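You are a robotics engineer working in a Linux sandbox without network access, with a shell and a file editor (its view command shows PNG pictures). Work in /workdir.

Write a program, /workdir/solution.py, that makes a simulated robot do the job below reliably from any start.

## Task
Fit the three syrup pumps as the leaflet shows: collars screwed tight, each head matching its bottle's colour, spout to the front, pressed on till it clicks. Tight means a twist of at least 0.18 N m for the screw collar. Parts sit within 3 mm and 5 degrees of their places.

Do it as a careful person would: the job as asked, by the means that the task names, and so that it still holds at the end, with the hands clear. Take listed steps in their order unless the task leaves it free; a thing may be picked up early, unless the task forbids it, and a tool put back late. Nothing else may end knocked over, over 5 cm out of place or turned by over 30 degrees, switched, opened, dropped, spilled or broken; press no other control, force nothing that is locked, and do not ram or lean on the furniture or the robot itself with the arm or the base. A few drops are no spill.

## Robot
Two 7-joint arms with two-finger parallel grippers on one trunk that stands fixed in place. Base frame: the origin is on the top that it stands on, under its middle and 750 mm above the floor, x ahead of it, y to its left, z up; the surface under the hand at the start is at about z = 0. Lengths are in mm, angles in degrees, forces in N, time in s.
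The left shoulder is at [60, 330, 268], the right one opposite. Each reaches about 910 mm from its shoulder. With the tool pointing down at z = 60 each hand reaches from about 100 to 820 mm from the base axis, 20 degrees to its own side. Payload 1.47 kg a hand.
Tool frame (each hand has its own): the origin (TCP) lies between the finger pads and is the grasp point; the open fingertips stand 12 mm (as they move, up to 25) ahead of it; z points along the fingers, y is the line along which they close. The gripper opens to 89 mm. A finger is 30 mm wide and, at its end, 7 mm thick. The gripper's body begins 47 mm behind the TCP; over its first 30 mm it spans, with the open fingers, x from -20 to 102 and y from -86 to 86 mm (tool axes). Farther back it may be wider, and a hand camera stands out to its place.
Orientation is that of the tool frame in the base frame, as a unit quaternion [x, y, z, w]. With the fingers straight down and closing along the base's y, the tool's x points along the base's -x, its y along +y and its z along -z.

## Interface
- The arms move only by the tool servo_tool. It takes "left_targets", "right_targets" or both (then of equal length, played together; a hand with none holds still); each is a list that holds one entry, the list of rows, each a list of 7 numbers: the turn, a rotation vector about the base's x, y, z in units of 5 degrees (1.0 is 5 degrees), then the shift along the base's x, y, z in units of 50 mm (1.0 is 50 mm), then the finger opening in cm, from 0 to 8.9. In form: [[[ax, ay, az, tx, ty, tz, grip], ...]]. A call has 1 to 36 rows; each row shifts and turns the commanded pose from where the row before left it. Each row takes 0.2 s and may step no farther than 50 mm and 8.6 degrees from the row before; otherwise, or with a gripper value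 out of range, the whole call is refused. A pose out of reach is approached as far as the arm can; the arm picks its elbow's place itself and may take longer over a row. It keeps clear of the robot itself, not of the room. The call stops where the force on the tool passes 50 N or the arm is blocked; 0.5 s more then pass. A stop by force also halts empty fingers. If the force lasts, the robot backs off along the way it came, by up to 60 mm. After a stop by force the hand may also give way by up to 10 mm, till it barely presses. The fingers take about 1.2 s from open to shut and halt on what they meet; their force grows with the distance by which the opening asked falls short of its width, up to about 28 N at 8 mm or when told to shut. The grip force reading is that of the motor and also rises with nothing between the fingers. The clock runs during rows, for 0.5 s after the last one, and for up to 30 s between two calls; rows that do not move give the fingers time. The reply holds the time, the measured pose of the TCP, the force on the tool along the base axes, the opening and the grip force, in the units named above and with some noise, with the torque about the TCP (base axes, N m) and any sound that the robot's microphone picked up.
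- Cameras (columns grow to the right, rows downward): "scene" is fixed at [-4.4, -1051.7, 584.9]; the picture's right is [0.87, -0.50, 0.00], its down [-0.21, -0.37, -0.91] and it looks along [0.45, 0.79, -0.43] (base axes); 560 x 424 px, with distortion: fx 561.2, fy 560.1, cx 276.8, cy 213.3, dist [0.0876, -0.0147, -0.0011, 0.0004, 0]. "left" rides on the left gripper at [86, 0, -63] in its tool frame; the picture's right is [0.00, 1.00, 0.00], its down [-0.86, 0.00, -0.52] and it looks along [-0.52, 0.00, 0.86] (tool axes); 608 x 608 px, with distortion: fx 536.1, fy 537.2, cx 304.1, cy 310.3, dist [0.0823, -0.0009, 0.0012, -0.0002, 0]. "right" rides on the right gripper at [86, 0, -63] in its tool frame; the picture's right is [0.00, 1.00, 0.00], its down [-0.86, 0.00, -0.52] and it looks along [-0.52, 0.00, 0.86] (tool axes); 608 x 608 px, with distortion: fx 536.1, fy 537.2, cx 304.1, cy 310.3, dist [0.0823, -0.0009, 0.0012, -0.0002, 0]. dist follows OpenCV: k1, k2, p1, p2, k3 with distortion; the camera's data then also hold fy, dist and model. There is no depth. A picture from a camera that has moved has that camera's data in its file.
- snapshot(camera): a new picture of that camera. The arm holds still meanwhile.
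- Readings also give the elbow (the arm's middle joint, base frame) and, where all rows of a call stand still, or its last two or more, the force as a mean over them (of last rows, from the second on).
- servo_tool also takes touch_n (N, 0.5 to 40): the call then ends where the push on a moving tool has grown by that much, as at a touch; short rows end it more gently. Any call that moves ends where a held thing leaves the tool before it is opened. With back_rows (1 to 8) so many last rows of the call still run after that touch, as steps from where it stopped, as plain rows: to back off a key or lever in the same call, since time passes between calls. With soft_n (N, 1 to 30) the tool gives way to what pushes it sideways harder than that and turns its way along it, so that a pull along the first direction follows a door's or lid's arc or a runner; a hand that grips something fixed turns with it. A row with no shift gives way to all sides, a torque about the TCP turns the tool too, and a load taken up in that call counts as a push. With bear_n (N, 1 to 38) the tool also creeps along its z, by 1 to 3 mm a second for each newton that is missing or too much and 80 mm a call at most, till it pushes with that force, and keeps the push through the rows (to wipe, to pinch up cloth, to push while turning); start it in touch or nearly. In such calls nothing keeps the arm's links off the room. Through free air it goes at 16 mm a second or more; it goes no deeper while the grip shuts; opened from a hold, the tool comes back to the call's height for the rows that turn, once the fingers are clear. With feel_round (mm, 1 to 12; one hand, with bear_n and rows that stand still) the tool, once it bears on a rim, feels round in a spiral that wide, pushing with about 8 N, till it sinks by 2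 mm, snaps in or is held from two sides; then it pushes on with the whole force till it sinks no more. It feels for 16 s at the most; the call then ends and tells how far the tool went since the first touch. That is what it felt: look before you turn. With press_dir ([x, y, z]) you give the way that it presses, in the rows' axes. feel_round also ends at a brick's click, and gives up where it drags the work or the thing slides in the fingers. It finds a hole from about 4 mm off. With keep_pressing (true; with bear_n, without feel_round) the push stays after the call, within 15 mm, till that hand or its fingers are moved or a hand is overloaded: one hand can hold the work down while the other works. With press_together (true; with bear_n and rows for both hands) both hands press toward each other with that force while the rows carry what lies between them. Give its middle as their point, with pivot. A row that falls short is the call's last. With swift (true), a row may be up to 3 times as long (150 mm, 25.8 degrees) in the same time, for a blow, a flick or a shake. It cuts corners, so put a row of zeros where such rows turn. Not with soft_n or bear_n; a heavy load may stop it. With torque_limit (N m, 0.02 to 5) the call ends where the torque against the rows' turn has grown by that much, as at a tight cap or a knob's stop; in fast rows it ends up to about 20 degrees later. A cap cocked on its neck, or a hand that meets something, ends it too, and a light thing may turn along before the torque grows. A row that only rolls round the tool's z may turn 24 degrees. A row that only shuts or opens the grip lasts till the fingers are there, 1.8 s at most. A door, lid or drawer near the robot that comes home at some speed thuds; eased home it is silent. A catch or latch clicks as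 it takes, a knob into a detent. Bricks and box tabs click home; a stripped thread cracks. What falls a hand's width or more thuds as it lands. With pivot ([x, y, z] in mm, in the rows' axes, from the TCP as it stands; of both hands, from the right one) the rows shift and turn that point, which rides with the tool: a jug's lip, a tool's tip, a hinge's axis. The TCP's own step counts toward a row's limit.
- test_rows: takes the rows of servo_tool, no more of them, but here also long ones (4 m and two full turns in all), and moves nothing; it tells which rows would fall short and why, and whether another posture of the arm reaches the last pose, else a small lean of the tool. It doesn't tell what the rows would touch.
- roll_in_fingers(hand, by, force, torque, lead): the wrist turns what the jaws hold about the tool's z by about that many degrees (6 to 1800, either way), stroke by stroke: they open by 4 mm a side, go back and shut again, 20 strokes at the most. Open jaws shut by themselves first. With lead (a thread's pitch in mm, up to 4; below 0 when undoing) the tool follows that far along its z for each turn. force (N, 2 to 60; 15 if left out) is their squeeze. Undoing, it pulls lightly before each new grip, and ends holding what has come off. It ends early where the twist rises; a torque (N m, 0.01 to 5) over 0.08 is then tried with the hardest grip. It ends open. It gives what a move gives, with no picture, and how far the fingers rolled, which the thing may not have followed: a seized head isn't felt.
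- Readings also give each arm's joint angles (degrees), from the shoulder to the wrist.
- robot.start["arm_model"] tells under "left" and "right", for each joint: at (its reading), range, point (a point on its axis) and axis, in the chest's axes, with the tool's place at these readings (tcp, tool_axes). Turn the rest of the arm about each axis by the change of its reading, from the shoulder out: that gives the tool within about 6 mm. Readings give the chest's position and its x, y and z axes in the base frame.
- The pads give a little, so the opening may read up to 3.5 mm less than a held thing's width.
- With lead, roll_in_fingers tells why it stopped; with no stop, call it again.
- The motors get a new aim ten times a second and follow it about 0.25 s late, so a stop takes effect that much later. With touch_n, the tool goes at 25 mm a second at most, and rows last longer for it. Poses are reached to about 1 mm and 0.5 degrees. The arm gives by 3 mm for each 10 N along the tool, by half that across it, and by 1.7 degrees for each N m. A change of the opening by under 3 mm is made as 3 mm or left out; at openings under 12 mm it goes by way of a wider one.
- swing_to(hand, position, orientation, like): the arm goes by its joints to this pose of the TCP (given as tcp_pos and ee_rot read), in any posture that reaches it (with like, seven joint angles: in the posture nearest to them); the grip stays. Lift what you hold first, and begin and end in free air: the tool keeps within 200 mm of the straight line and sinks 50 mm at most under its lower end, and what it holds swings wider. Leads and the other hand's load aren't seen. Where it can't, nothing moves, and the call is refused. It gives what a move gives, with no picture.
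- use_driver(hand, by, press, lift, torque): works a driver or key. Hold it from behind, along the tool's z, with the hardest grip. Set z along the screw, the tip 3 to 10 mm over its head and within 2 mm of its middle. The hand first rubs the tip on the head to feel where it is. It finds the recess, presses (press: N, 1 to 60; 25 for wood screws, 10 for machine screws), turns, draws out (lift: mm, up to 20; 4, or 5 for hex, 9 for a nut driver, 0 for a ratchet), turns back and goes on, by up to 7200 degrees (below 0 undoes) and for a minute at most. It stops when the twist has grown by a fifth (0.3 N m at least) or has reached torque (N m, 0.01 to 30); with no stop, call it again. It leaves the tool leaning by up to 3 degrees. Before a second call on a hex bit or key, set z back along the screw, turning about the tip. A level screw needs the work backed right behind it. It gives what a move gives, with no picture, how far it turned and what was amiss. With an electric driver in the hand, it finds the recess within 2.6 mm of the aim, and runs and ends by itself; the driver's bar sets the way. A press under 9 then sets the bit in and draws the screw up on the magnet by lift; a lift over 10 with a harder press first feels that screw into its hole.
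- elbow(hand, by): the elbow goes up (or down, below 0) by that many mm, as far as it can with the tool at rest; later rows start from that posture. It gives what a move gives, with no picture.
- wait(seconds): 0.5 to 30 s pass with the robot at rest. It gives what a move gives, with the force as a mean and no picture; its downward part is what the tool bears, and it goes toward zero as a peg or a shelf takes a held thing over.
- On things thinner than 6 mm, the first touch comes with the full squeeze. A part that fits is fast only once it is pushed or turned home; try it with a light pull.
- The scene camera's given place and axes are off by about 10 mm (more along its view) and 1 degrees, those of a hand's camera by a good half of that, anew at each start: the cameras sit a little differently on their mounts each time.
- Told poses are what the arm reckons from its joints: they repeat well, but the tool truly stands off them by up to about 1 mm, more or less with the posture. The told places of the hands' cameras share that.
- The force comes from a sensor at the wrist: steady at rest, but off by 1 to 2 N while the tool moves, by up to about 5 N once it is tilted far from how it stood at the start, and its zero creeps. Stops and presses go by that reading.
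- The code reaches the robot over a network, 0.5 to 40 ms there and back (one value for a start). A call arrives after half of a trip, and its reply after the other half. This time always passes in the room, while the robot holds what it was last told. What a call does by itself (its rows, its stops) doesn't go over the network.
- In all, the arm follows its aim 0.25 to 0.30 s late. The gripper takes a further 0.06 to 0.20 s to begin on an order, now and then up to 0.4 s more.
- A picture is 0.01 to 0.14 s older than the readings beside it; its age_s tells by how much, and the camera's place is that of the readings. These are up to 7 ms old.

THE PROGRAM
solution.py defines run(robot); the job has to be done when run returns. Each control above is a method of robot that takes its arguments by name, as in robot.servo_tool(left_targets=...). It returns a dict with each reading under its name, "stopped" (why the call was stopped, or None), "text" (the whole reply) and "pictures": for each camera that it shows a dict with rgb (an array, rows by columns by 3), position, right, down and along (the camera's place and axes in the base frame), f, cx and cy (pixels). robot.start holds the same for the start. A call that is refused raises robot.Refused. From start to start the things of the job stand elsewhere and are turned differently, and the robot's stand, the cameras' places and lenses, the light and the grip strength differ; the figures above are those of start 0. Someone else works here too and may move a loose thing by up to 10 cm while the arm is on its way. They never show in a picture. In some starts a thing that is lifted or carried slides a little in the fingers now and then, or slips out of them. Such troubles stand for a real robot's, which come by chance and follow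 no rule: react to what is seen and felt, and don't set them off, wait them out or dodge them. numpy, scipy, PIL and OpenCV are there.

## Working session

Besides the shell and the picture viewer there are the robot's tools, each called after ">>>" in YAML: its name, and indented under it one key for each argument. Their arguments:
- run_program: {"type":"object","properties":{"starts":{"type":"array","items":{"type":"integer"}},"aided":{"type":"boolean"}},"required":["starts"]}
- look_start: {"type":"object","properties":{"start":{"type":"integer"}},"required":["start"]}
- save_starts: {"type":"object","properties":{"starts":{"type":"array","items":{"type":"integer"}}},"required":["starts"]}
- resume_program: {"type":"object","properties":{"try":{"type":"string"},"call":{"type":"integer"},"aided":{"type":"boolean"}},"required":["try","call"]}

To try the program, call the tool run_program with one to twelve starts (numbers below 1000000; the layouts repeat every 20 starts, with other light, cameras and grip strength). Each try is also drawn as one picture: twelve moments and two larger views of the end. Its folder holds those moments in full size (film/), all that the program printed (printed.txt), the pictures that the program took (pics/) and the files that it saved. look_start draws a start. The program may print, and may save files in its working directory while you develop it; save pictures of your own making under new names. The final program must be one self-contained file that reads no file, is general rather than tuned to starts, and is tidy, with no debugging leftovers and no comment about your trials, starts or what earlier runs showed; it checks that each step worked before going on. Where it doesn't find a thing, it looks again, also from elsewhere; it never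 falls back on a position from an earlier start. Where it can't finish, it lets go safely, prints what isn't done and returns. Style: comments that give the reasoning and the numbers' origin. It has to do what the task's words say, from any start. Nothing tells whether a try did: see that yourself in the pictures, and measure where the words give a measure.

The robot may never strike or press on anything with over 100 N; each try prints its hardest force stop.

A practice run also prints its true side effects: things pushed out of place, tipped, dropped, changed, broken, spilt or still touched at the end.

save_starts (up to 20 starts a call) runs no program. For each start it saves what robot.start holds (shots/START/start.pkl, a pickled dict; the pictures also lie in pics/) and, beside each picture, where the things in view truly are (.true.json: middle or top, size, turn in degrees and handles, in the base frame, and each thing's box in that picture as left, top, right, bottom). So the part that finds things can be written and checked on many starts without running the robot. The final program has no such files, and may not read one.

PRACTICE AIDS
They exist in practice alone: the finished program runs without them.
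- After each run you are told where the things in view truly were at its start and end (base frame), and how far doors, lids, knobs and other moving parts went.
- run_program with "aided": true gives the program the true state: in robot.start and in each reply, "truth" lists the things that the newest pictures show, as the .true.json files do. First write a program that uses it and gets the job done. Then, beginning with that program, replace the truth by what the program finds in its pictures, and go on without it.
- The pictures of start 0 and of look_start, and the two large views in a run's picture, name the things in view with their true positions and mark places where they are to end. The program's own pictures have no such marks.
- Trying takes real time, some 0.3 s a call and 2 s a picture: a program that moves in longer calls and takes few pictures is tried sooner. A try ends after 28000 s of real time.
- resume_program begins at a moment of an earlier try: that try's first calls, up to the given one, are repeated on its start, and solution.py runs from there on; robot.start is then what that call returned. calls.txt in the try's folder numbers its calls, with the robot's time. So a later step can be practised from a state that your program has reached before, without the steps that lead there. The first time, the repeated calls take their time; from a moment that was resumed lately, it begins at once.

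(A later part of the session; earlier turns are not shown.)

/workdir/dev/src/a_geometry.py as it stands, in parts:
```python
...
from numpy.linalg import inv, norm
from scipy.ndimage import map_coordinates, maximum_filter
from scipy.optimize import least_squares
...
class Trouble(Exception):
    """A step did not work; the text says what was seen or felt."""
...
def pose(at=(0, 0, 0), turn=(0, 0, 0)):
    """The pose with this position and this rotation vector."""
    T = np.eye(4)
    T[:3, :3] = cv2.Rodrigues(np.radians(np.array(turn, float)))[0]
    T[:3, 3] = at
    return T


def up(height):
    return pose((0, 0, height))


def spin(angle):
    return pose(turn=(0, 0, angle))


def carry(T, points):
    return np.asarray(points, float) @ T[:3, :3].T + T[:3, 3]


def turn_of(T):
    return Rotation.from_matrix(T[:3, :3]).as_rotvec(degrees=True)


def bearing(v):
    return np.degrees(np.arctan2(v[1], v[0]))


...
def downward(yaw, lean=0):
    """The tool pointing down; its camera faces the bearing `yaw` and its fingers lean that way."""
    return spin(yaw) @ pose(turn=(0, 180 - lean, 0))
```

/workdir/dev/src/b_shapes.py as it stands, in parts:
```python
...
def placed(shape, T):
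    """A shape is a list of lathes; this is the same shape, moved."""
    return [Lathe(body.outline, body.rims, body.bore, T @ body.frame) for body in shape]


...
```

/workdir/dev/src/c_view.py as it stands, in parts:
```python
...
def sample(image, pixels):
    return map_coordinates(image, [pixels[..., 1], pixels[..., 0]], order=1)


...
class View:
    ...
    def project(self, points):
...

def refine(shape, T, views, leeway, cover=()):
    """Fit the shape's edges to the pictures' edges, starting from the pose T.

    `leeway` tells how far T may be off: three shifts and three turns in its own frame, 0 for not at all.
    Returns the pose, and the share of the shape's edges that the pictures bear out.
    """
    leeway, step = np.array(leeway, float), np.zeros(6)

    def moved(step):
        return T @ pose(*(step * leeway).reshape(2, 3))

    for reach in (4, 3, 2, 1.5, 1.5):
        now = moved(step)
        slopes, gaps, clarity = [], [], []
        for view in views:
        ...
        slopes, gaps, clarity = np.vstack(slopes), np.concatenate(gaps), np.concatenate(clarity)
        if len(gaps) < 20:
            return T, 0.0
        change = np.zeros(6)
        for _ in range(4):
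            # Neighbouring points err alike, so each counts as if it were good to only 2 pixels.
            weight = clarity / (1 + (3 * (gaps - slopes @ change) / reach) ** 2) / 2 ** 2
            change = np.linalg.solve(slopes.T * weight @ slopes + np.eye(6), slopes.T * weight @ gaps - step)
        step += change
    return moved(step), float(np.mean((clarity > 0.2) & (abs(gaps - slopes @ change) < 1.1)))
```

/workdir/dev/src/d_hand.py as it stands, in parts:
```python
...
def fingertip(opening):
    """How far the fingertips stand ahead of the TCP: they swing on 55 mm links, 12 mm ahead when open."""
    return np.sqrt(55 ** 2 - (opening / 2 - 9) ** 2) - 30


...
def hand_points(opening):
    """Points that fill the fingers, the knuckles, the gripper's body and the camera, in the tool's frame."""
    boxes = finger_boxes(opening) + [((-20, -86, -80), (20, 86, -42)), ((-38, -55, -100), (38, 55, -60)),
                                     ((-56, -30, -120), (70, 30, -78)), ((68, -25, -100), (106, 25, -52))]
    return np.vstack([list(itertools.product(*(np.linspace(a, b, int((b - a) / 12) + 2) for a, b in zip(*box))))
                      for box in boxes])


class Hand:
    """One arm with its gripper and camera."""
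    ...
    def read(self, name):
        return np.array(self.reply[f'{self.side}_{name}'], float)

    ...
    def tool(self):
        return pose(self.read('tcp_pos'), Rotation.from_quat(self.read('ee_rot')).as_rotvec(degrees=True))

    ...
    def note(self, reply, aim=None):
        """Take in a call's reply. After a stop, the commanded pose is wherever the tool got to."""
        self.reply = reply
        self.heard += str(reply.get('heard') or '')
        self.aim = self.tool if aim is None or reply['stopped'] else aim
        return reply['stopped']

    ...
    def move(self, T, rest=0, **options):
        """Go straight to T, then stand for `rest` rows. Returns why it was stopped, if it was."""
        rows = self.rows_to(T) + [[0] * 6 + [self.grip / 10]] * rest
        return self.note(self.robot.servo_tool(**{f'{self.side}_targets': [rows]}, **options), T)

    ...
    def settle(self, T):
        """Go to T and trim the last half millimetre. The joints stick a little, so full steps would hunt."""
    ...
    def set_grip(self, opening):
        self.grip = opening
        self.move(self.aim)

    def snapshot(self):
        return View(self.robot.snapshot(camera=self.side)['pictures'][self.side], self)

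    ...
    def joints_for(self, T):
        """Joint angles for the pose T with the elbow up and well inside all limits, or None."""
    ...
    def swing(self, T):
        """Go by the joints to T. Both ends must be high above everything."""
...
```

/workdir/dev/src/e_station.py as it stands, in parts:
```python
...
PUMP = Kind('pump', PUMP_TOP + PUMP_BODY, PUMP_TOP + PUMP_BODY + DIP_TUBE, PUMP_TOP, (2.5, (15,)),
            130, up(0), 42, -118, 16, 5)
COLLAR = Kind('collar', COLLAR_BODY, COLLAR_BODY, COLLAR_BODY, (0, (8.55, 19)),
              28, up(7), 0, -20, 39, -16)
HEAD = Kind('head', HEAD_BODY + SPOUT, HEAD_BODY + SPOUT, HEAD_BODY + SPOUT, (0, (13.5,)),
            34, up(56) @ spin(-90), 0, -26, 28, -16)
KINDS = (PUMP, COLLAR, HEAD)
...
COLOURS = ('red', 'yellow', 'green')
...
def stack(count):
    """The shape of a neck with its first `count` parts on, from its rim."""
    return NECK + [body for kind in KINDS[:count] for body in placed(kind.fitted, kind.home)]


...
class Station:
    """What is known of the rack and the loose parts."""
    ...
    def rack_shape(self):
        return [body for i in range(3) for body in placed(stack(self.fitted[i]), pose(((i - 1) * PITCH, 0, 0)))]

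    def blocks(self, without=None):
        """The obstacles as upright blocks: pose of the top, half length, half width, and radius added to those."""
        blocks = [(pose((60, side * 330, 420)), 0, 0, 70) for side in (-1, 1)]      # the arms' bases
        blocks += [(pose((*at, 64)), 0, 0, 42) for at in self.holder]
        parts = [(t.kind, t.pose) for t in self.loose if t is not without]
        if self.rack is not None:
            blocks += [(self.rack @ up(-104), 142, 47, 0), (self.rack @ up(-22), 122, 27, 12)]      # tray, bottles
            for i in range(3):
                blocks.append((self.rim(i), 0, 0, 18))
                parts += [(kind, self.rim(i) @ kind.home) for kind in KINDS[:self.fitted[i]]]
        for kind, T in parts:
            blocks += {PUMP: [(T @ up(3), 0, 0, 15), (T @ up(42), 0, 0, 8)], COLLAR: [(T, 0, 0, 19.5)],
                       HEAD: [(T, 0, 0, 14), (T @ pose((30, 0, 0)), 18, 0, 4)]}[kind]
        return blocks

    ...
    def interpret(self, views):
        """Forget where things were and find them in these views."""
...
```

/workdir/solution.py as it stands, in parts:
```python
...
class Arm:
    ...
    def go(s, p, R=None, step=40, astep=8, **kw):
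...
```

```bash
cd /workdir/dev; python3 - <<'E'
s=open('src/c_view.py').read()
s=s.rstrip()+'''


def locate(shape, T, views, leeway, cover=()):
    """Like refine, for a pose that may be many pixels off: first narrow down random poses round T."""
    random, leeway = np.random.default_rng(0), np.array(leeway, float)
    edges = [view.edges(shape, T, cover) for view in views]
    steps = np.zeros((1, 6))
    for spread, blur in ((1, 4), (0.35, 2.5), (0.15, 1.5), (0.06, 1)):
        steps = random.choice(steps, 1200) + random.normal(0, spread, (1200, 6))
        turns = Rotation.from_rotvec(steps[:, 3:] * leeway[3:], degrees=True).as_matrix()
        score = np.zeros(len(steps))
        for view, (points, normals) in zip(views, edges):
            moved = points[::2] @ turns.transpose(0, 2, 1) + (steps * leeway)[:, None, :3]
            field = sample(gaussian_filter(view.field, blur), view.project(carry(T, moved)))
            score += (field @ (normals[::2] @ (1, -1j)) ** 2).real
        steps = steps[np.argsort(-score)[:15]]
    fits = [refine(shape, T, views, leeway, cover, step) for step in (np.zeros(6), steps[0])]
    return max(fits, key=lambda fit: fit[1])


'''
s=s.replace("def refine(shape, T, views, leeway, cover=()):","def refine(shape, T, views, leeway, cover=(), step=np.zeros(6)):").replace("leeway, step = np.array(leeway, float), np.zeros(6)","leeway = np.array(leeway, float)").replace("        step += change","        step = step + change")
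open('src/c_view.py','w').write(s)
s=open('src/a_geometry.py').read().replace('import map_coordinates, maximum_filter','import gaussian_filter, map_coordinates, maximum_filter')
open('src/a_geometry.py','w').write(s)
s=open('src/e_station.py').read()
s=s.replace('''            for i in range(3):
                blocks.append((self.rim(i), 0, 0, 18))''','''            for i in {0, 1, 2} - {without}:
                blocks.append((self.rim(i), 0, 0, 18))''')
open('src/e_station.py','w').write(s)
E
cat > src/f_job.py <<'E'
# ---------------------------------------------------------------- the job

TOUCH = 5               # N; the force reading wanders by up to 2 N while the tool moves
TRAVEL = 280            # the TCP's height between places: over the fitted heads (200) and the leaflet
SPOTS = ((320, -340), (320, -120), (320, 100), (480, -80))
MORE_SPOTS = ((200, -500), (430, -440), (210, -120), (220, 120), (460, 180), (500, -240))


class Job:
    def __init__(self, robot):
        self.robot = robot
        self.hand, self.idle = Hand(robot, 'right'), Hand(robot, 'left')
        self.station = Station()
        self.held = None        # the thing in the fingers; its pose is where it was taken from
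        self.hold = None        # its pose in the tool's frame
        self.barred = []        # tool poses that were out of reach or met something

    # ------------------------------------------------------------ getting about

    def lifted(self, T, kind=None):
        """The pose T raised to where the hand, with a part of this kind, passes over everything."""
        height = TRAVEL + (72 if kind is PUMP else 0)       # a pump hangs 148 under the TCP
        return up(max(0, height - T[2, 3])) @ T

    def rise(self):
        self.hand.go(self.lifted(self.hand.aim, self.held and self.held.kind))

    def travel(self, T):
        self.rise()
        over = self.lifted(T, self.held and self.held.kind)
        self.hand.swing(over)
        if over[2, 3] > T[2, 3]:
            self.hand.go(T, careful=True)

    def park(self, hand):
        hand.go(self.lifted(hand.aim))
        hand.swing(pose((250, hand.shoulder[1] * 1.65, 400)) @ downward(180))

    def workable(self, tools, kind, without):
        """Of (cost, tool pose) pairs, yield the poses that have room and are in reach, the best first."""
        points, ranked = hand_points(kind.width + 18), []
        for cost, T in tools:
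            room = self.station.room(carry(T, points), without)
            if room > 3 and not any(abs(T - other).max() < 8 and norm(turn_of(inv(T) @ other)) < 20
                                    for other in self.barred):
                # The leaflet leans behind the parts, so the camera had better be on the robot's side.
                ranked.append((cost + max(0, 20 - room) + 1.5 * T[0, 0], T))
        for _, T in sorted(ranked, key=lambda pair: pair[0]):
            if all(self.hand.joints_for(end) is not None for end in (T, self.lifted(T, kind))):
                yield T

    def grips(self, thing):
        """The fingertips go round the part's axis. Leaning the hand gains reach close to the arm's base
        and far out, and room beside the rack."""
        kind = thing.kind
        # A spout has to lie between the fingers, and mustn't hide from the camera what is under the head.
        yaws = (0, 22, -22, 158, -158) if kind is HEAD else range(0, 360, 15)
        tools = [(0.3 * abs(lean), thing.pose @ up(kind.tips + 15 * abs(np.sin(np.radians(lean))))
                  @ downward(yaw, lean) @ up(-fingertip(kind.width)))
                 for yaw in yaws for lean in (0, 12, -12, 24, -24)]
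        return self.workable(tools, kind, thing)

    def placings(self, kind, hold, bottle):
        """The tool poses that bring a part, held so, home on the bottle."""
        home = self.station.rim(bottle) @ kind.home
        yaws = (0,) if kind is HEAD else range(0, 360, 15)
        return self.workable([(0, home @ spin(yaw) @ inv(hold)) for yaw in yaws], kind, bottle)

    def upright(self, bottle, height, side=150):
        """The tool along the bottle's axis, this high over its rim. `side` is the camera's bearing round
        the tool, from the way out from the shoulder."""
        rim = self.station.rim(bottle)
        yaw = bearing(rim[:3, 3] - self.hand.shoulder) + side + 180 - bearing(rim[:3, 0])
        return rim @ up(height) @ downward(yaw)

    # ------------------------------------------------------------ looking

    def look_down(self, spots):
        """Pictures of these spots from nearly straight above."""
        views = []
        for spot, distance in itertools.product(spots, (470, 400)):
            turn = downward(bearing(spot - self.hand.shoulder[:2]) + 180, -20)
            T = pose((*spot, 0)) @ turn @ self.hand.mount @ up(-distance)
            T = pose((*spot, 0)) @ turn @ pose(turn=turn_of(self.hand.mount)) @ up(-distance) @ inv(self.hand.mount)
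            if self.hand.joints_for(T) is not None and not any(spot == done for done, _ in views):
                self.travel(T)
                views.append((spot, self.hand.snapshot()))
        return [view for _, view in views]

    def survey(self):
        """Find the rack and all loose parts anew, looking from more places if anything is missing."""
        station, views = self.station, []
        for spots in (SPOTS, MORE_SPOTS):
            views += self.look_down(spots)
            station.interpret(views)
            if station.rack is not None and not self.hand.calibrated:
                views += self.calibrate(views)
            if station.rack is not None and len(station.loose) + sum(station.fitted) + bool(self.held) >= 9:
                break
        if station.rack is None:
            raise Trouble('the rack is nowhere to be seen')
        station.holder = station.holder or [t.pose[:2, 3] for t in station.loose if t.kind is PUMP]

    def calibrate(self, views):
        """Turning the tool on the spot shows exactly where its axis runs in the camera's picture."""
        turned = []
        for side in (-120, 0, 120):
            self.travel(self.upright(1, 150, side))
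            turned.append(self.hand.snapshot())
        self.station.interpret(views + turned)
        for _ in range(2):
            if self.station.rack is None or self.station.calibrate(self.hand) > 1.5:
                raise Trouble('the pictures do not agree on where things are')
            self.station.interpret(views + turned)
        self.hand.calibrated = True
        return turned

    def cover(self, T, view):
        """The held part's shape in the frame T."""
        return placed(self.held.kind.held, inv(T) @ view.tool @ self.hold) if self.held else ()

    def track_rack(self, view):
        station = self.station
        rack, support = locate(station.rack_shape(), station.rack, [view], (3, 3, 0.5, 0.1, 0.3, 1),
                               self.cover(station.rack, view))
        if support < 0.55:
            raise Trouble('the rack is not where it was')
        station.rack = rack

    def check_hold(self, view):
        """See how the part lies in the fingers now; it may have slid or pivoted between the pads."""
        kind = self.held.kind
        if abs(self.hand.opening - kind.width) > 4:
            self.held = None
            raise Trouble(f'the {kind.name} has left the fingers')
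        square = spin(bearing(inv(self.hold)[:3, 1]) - 90)      # turns the part's y to the closing line
        T, support = locate(placed(kind.held, inv(square)), view.tool @ self.hold @ square, [view],
                            (2, 0.7, 3, 0.4, 3, 3 * (kind is HEAD)))
        if support < 0.45:
            raise Trouble(f'the {kind.name} is not as it was in the fingers')
        self.hold = inv(view.tool) @ T @ inv(square)

    def inspect(self, kind, bottle, views):
        """How a part sits on the bottle, as its pose from where it belongs; None if it isn't there."""
        home = self.station.rim(bottle) @ kind.home
        below = placed(stack(KINDS.index(kind)), inv(kind.home @ up(3)))
        T, support = locate(kind.fitted, home @ up(3), views, (0.5, 0.5, 5, 1, 1, 6 * (kind is HEAD)), below)
        return inv(home) @ T if support > 0.55 else None

    # ------------------------------------------------------------ handling

    def pick(self, kind, bottle):
        hand, station = self.hand, self.station
        things = [t for t in station.loose if t.kind is kind and t.colour in (None, bottle)]
        plans = ((t, T) for t in things for T in self.grips(t)
                 if next(self.placings(kind, inv(T) @ t.pose, bottle), None) is not None)
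        thing, planned = next(plans, (None, None))
        if thing is None:
            raise Trouble(f'no {kind.name} is seen where the hand can take it')
        grip = inv(thing.pose) @ planned
        self.barred.append(planned)
        self.rise()
        hand.set_grip(kind.width + 18)
        self.travel(up(65) @ planned)
        views = []
        for _ in range(2):      # from over the part, and again with the fingers round it
            views.append(hand.snapshot())
            thing.pose, support = locate(kind.shape, thing.pose, views, (3, 3, 1.5, 1, 1, 4 * (kind is HEAD)))
            if support < 0.55:
                self.barred.pop()
                raise Trouble(f'the {kind.name} is not where it was')
            hand.go(thing.pose @ grip, careful=True)
        self.barred.pop()
        hand.set_grip(0)
        if abs(hand.opening - kind.width) > 3:
            hand.set_grip(kind.width + 18)
            raise Trouble(f'the fingers did not close on the {kind.name}')
        station.loose.remove(thing)
        self.held, self.hold = thing, inv(hand.tool) @ thing.pose
        hand.go(up(60) @ hand.aim, careful=True)
        self.check_hold(hand.snapshot())

    def bring(self, bottle):
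        """Line the held part up over the bottle. Returns the pose that it is to go down to."""
        hand, station, kind = self.hand, self.station, self.held.kind
        T = next(self.placings(kind, self.hold, bottle), None)
        if T is None:
            raise Trouble(f'the {kind.name} cannot be brought to its bottle')
        seat = inv(station.rim(bottle)) @ T @ self.hold
        meets = (0 if kind is PUMP else PUMP.top) - kind.bottom - kind.home[2, 3]       # first contact, over home
        self.travel(station.rim(bottle) @ seat @ up(meets + 60) @ inv(self.hold))
        # The part hides what lies less than about 30 mm under it.
        for gap in (32, 4):
            view = hand.snapshot()
            self.check_hold(view)
            self.track_rack(view)
            rim = station.rim(bottle)
            rim = refine(stack(station.fitted[bottle]), rim, [view], (1, 1, 0.4, 0.7, 0.7, 0), self.cover(rim, view))[0]
            T = rim @ seat @ up(meets + gap) @ inv(self.hold)
            hand.go(T, careful=True)
        hand.settle(T)
        return rim @ seat

    def height_over(self, home):
        return (inv(home) @ self.hand.tool @ self.hold)[2, 3]

    def lower(self, home):
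        """Go down the bottle's axis till the part bears. Returns how far over home it is."""
        self.hand.move(pose(-home[:3, 2] * (self.height_over(home) + 2)) @ self.hand.aim, touch_n=4)
        return self.height_over(home)

    def relax(self, zero):
        """Take the load off the tool, so that nothing springs when the fingers open."""
        for _ in range(10):
            load = self.hand.force - zero
            if norm(load) < 1.5:
                break
            self.hand.move(pose(load * (0.12, 0.12, 0.25)) @ self.hand.aim, rest=3)

    def release(self):
        self.hand.set_grip(self.held.kind.width + 18)
        self.held = None
        self.hand.go(up(70) @ self.hand.tool, careful=True)

    def press(self, axis, zero, force, depth):
        """Push along -axis in short steps till a click, this force or this depth. Pushing bends the arm
        sideways too, so each step also gives way to the side load."""
        hand = self.hand
        hand.heard, start = '', hand.tool[:3, 3]
        for _ in range(45):
            load = hand.force - zero
            along = load @ axis
            if 'snap' in hand.heard or along > force or (start - hand.tool[:3, 3]) @ axis > depth:
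                break
            hand.move(pose(0.15 * (load - along * axis) - 1.2 * axis) @ hand.aim, rest=3)
        clicked = 'snap' in hand.heard
        self.relax(zero)
        return clicked

    # ------------------------------------------------------------ the leaflet's steps

    def fit_pump(self, bottle):
        if not self.held:
            self.pick(PUMP, bottle)
        home = self.bring(bottle)
        zero = self.hand.force
        left = self.lower(home)
        if left > 42:
            raise Trouble('the dip tube met the neck')
        self.relax(zero)
        self.release()
        view = self.hand.snapshot()
        off = self.inspect(PUMP, bottle, [view])
        if off is None or abs(off[2, 3]) > 2:
            raise Trouble('the pump is not down in its bottle')
        self.station.fitted[bottle] = 1

    def fit_collar(self, bottle):
        hand = self.hand
        if not self.held:
            self.pick(COLLAR, bottle)
        home = self.bring(bottle)
        zero = hand.force
        left = self.lower(home)
        if left > 50:
            raise Trouble('the collar met the stem')
        self.relax(zero)
        self.release()
        self.travel(self.upright(bottle, 90))
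        off = self.inspect(COLLAR, bottle, [hand.snapshot()])
        if off is None:
            raise Trouble('the collar is not on its bottle')
        height = COLLAR.home[2, 3] + off[2, 3] + COLLAR.tips + fingertip(COLLAR.width)
        hand.go(self.upright(bottle, height), careful=True)
        hand.settle(self.upright(bottle, height))
        for _ in range(3):
            stopped = hand.note(self.robot.roll_in_fingers(hand=hand.side, by=720, force=20, torque=0.25, lead=3))
            hand.grip = hand.opening
            if stopped:
                break
        hand.go(up(70) @ hand.aim, careful=True)
        off = self.inspect(COLLAR, bottle, [hand.snapshot()])
        if 'torque' not in str(stopped) or off is None or abs(off[2, 3]) > 2:
            raise Trouble('the collar is not tight')
        self.station.fitted[bottle] = 2

    def fit_head(self, bottle):
        hand = self.hand
        if not self.held:
            self.pick(HEAD, bottle)
        home = self.bring(bottle)
        zero = hand.force
        left = self.lower(home)
        if left > 10.8:
            raise Trouble('the head met the top of the stem')
        clicked = self.press(home[:3, 2], zero, 40, left + 2)
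        self.release()
        off = self.inspect(HEAD, bottle, [hand.snapshot()])
        if not clicked or off is None or abs(off[2, 3]) > 2:
            raise Trouble('the head did not click')
        self.station.fitted[bottle] = 3

    def work(self):
        self.park(self.idle)
        self.survey()
        for step in (self.fit_pump, self.fit_collar, self.fit_head):
            for bottle in range(3):
                for attempt in range(3):
                    try:
                        step(bottle)
                        break
                    except Trouble as trouble:
                        print(f'{COLOURS[bottle]} bottle: {trouble}')
                        if attempt == 2:
                            raise
                        self.survey()


def run(robot):
    job = Job(robot)
    try:
        job.work()
    except Trouble as trouble:
        print(f'Not done: {trouble}')
    job.rise()
E
cat > hooks.py <<'E'


# ================= practice-only hooks (not in the final program) =================
import pickle, time, traceback, functools
np.set_printoptions(precision=2, suppress=True, linewidth=200)
_run = run
_T0 = time.time()
_clock = [0]
def _log(*a): print(f'[{_clock[0]:6.1f}|{time.time()-_T0:5.0f}]', *a, flush=True)
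def _P(T): return f'{T[:3,3]} {turn_of(T)}' if T is not None else 'None'
class _Rec:
    def __init__(s, r):
        s.r = r; s.start = r.start; s.Refused = r.Refused; s.log = [('start', {}, s.strip(r.start))]; s.pic = 0; s.n = 0
    def strip(s, rep):
        rep = dict(rep)
        if rep.get('pictures'):
            rep['pictures'] = {k: {**v, 'rgb': cv2.imencode('.png', v['rgb'])[1]} for k, v in rep['pictures'].items()}
        return rep
    def __getattr__(s, name):
        def call(**kw):
            try: rep = getattr(s.r, name)(**kw)
            except s.Refused as e:
                s.log.append((name, kw, str(e))); _log('REFUSED', name, e); raise
            s.n += 1
            s.log.append((name, kw, s.strip(rep))); _clock[0] = rep.get('clock', _clock[0])
            if name == 'snapshot':
                s.pic += 1; _log(f'  pic {s.pic} (call {s.n})')
                if 'truth' in rep and VERBOSE: _log('     truth', [(t['name'][-6:], t['centre'], t['yaw'], t['tilt']) for t in rep['truth']])
            if name == 'test_rows' and 'short' in rep['text']: _log('  test_rows', rep['text'])
            if rep.get('heard') or rep.get('stopped') or name == 'roll_in_fingers':
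                _log(f'  call {s.n}', name, 'heard', rep.get('heard'), 'stopped', rep.get('stopped'), rep.get('right_tcp_pos'), rep.get('right_contact_force'), 'w', rep.get('right_gripper_width'), rep.get('fingers rolled', ''), rep.get('strokes', ''))
            return rep
        return call
VERBOSE = False
def _wrap(cls, name, show):
    if not hasattr(cls, name): return
    f = getattr(cls, name)
    @functools.wraps(f)
    def g(self, *a, **k):
        r = f(self, *a, **k); show(self, r, *a); return r
    setattr(cls, name, g)
def _show_station(S):
    _log('rack', _P(S.rack))
    for x in S.loose: _log('    ', x.kind.name, x.colour, _P(x.pose), round(x.support, 2), len(x.sightings))
_wrap(Job, 'survey', lambda j, r, *a: _show_station(j.station))
_wrap(Station, 'calibrate', lambda s, r, h: _log('calibrate', round(r, 2), _P(inv(h.told_mount) @ h.mount), len(s.landmarks)))
_wrap(Job, 'inspect', lambda j, r, kind, b, *a: _log('inspect', kind.name, b, _P(r)))
_wrap(Job, 'lower', lambda j, r, *a: _log('lower: left', round(r, 2), 'F', j.hand.force))
_wrap(Job, 'press', lambda j, r, *a: _log('press:', r, j.hand.tool[:3, 3], 'F', j.hand.force))
_wrap(Job, 'pick', lambda j, r, kind, b: _log('PICKED', kind.name, b, 'at', _P(j.held.pose), 'w', j.hand.opening, j.hand.read('grip_force'), 'tool z', j.hand.tool[:3, 2], j.hand.read('joint angles')))
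_wrap(Job, 'bring', lambda j, r, b: _log('brought', _P(r), 'off', _P(inv(r) @ j.hand.tool @ j.hold)))
_locate = locate
def locate(shape, T, views, leeway, cover=()):
    r = _locate(shape, T, views, leeway, cover)
    import sys
    _log(f'    locate[{sys._getframe(1).f_code.co_name}]', 'moved', _P(inv(T) @ r[0]), 'support', round(r[1], 2))
    if 'SHOW' in globals(): SHOW(sys._getframe(1).f_code.co_name, shape, r[0], views, cover)
    return r
_move = Hand.move
def _m(self, T, rest=0, **o):
    r = _move(self, T, rest, **o)
    if rest == 3: _log('      step', self.tool[:3, 3], 'F', self.force, 'M', self.read('moment'), self.reply.get('heard') or '')
    return r
Hand.move = _m
def run(robot):
    rec = _Rec(robot)
    try: _run(rec)
    except Exception: print(traceback.format_exc())
    _log('END')
    if 'REPLAY' not in globals(): pickle.dump(rec.log, open('replay.pkl', 'wb'))
E
cat > make.sh <<'E'
#!/bin/bash
# make.sh [extra.py]: practice build; make.sh final: the clean program
cd /workdir/dev
if [ "$1" = final ]; then cat src/[a-y]_*.py > ../solution.py; else cat src/[a-y]_*.py hooks.py $1 > ../solution.py; fi
python3 -m py_compile ../solution.py && rm -rf ../__pycache__ && wc -l ../solution.py
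E
chmod +x make.sh; ./make.sh
```

```text
1027 ../solution.py
```

>>> run_program:
  starts: [8]

```text
start 8: the program ran to its end; ended at 1018 s after 581 calls; force stops 0; side effects: none; picture: runs/012_start8/film.png
truly, at the start (base frame, mm): syrup rack middle [380.0, -100.0, 76.0], turned -90.0 degrees; syrup pump middle [265.0, 130.0, 92.0], turned -90.0 degrees; syrup pump middle [335.0, 130.0, 92.0], turned -90.0 degrees; syrup pump middle [405.0, 130.0, 92.0], turned -90.0 degrees; screw collar middle [240.0, -20.0, 18.0], turned -90.0 degrees; pump head middle [315.0, -331.0, 21.0], turned -70.0 degrees; screw collar middle [240.0, -100.0, 18.0], turned -90.0 degrees; pump head middle [226.0, -314.0, 21.0], turned -125.0 degrees; screw collar middle [259.0, -182.0, 18.0], turned 175.0 degrees; pump head middle [412.0, -336.0, 21.0], turned 146.0 degrees; pump holder middle [335.0, 130.0, 36.0], turned -90.0 degrees; short blue board middle [315.0, -100.0, 4.0], turned -90.0 degrees; leaflet middle [585.0, -420.0, 133.0], turned -90.0 degrees
truly, at the end (base frame, mm): syrup rack middle [380.0, -100.0, 76.0], turned -90.0 degrees; syrup pump middle [379.0, -100.0, 105.0], turned -90.0 degrees; syrup pump middle [379.0, -195.0, 105.0], turned -90.0 degrees; syrup pump middle [380.0, -5.0, 105.0], turned -88.0 degrees; screw collar middle [380.0, -195.0, 140.0], turned -69.0 degrees; pump head middle [361.0, -5.0, 186.0], turned -91.0 degrees; screw collar middle [380.0, -5.0, 140.0], turned -134.0 degrees; pump head middle [360.0, -100.0, 186.0], turned -90.0 degrees; screw collar middle [380.0, -100.0, 140.0], turned 132.0 degrees; pump head middle [361.0, -195.0, 186.0], turned -91.0 degrees; short blue board middle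 [315.0, -100.0, 4.0], turned -90.0 degrees; leaflet middle [585.0, -420.0, 133.0], turned -90.0 degrees; pump holder middle [335.0, 130.0, 36.0], turned -90.0 degrees
 1 (right hand): the force on the tool changed by as much as was asked; the commanded pose now lies on the row's line, as far along as the tool got [379.0, -195.5, 214.6] [1.7, 0.5, -4.5] w 27.7  
[ 983.1| 1344] lower: left 8.14 F [ 1.7  0.5 -4.5]
[ 984.5| 1347]       step [ 379.1 -195.7  216.4] F [-0.62 -0.25  1.8 ] M [-0.06  0.1   0.  ] 
[ 985.9| 1351]       step [ 379.1 -195.5  215.7] F [-0.64 -0.14  3.27] M [-0.08  0.13  0.  ] 
[ 987.3| 1355]       step [ 379.1 -195.5  214.9] F [-1.55 -0.45  4.88] M [-0.09  0.12  0.  ] 
[ 988.7| 1359]       step [ 379.  -195.6  214.7] F [-0.74  1.02  5.2 ] M [-0.02  0.07  0.01] 
[ 990.1| 1362]       step [ 379.1 -195.5  212.8] F [-1.1  -0.25  4.62] M [-0.09  0.09 -0.01] 
[ 991.5| 1367]       step [ 379.1 -195.6  212.8] F [-0.38  1.16  5.51] M [-0.05  0.09  0.  ] 
[ 992.9| 1370]       step [ 379.  -195.6  212.3] F [ 0.18 -0.28  7.89] M [-0.09  0.04 -0.01] 
[ 994.3| 1374]       step [ 379.  -195.6  212.1] F [-0.84 -0.05  8.8 ] M [-0.08  0.05 -0.02] 
[ 995.7| 1378]       step [ 379.  -195.5  211.8] F [-0.85 -0.87 10.4 ] M [-0.12  0.06 -0.01] 
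[ 997.1| 1381]       step [ 379.  -195.7  211.3] F [-1.55 -1.14 11.94] M [-0.14  0.11 -0.01] 
[ 998.5| 1385]       step [ 379.  -195.8  210.9] F [-1.28  0.08 13.39] M [-0.08  0.1   0.  ] 
[ 999.9| 1389]       step [ 379.  -195.7  210.5] F [-2.1  -0.13 15.15] M [-0.1   0.15  0.  ] 
[1001.3| 1393]   call 568 servo_tool heard snap stopped None [379.1, -195.7, 207.2] [-0.2, 0.6, 11.3] w 27.7  
[1001.3| 1393]       step [ 379.1 -195.7  207.2] F [-0.3   0.57 11.44] M [-0.06  0.12 -0.01] snap
[1002.7| 1397]       step [ 379.1 -195.7  207.2] F [2.57 1.7  5.89] M [-0.03  0.03  0.  ] 
[1004.1| 1400]       step [ 379.  -195.7  207.2] F [4.67 2.55 1.78] M [-0.01 -0.02  0.  ] 
[1005.5| 1404]       step [ 379.  -195.7  207.2] F [4.11 1.05 0.76] M [-0.02  0.    0.  ] 
[1006.9| 1407]       step [ 379.  -195.7  207.2] F [3.98 0.92 0.86] M [-0.02 -0.01  0.  ] 
[1008.3| 1411]       step [ 379.  -195.7  207.2] F [3.89 0.95 0.89] M [-0.05  0.03 -0.01] 
[1009.7| 1415]       step [ 379.1 -195.6  207.2] F [0.33 0.09 2.43] M [-0.04  0.05  0.01] 
[1011.1| 1419]       step [ 379.1 -195.6  207.2] F [1.01 0.31 0.02] M [-0.03  0.06 -0.01] 
[1011.1| 1419] press: True [ 379.1 -195.6  207.2] F [1.01 0.31 0.02]
[1016.4| 1425]   pic 76 (call 579)
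[1016.4| 1425]     locate[inspect] moved [ 0.03  0.01 -1.63] [0.02 0.23 0.11] support 0.74
[1016.4| 1425] inspect head 2 [0.03 0.01 1.37] [0.02 0.23 0.11]
[1017.9| 1427] END
```

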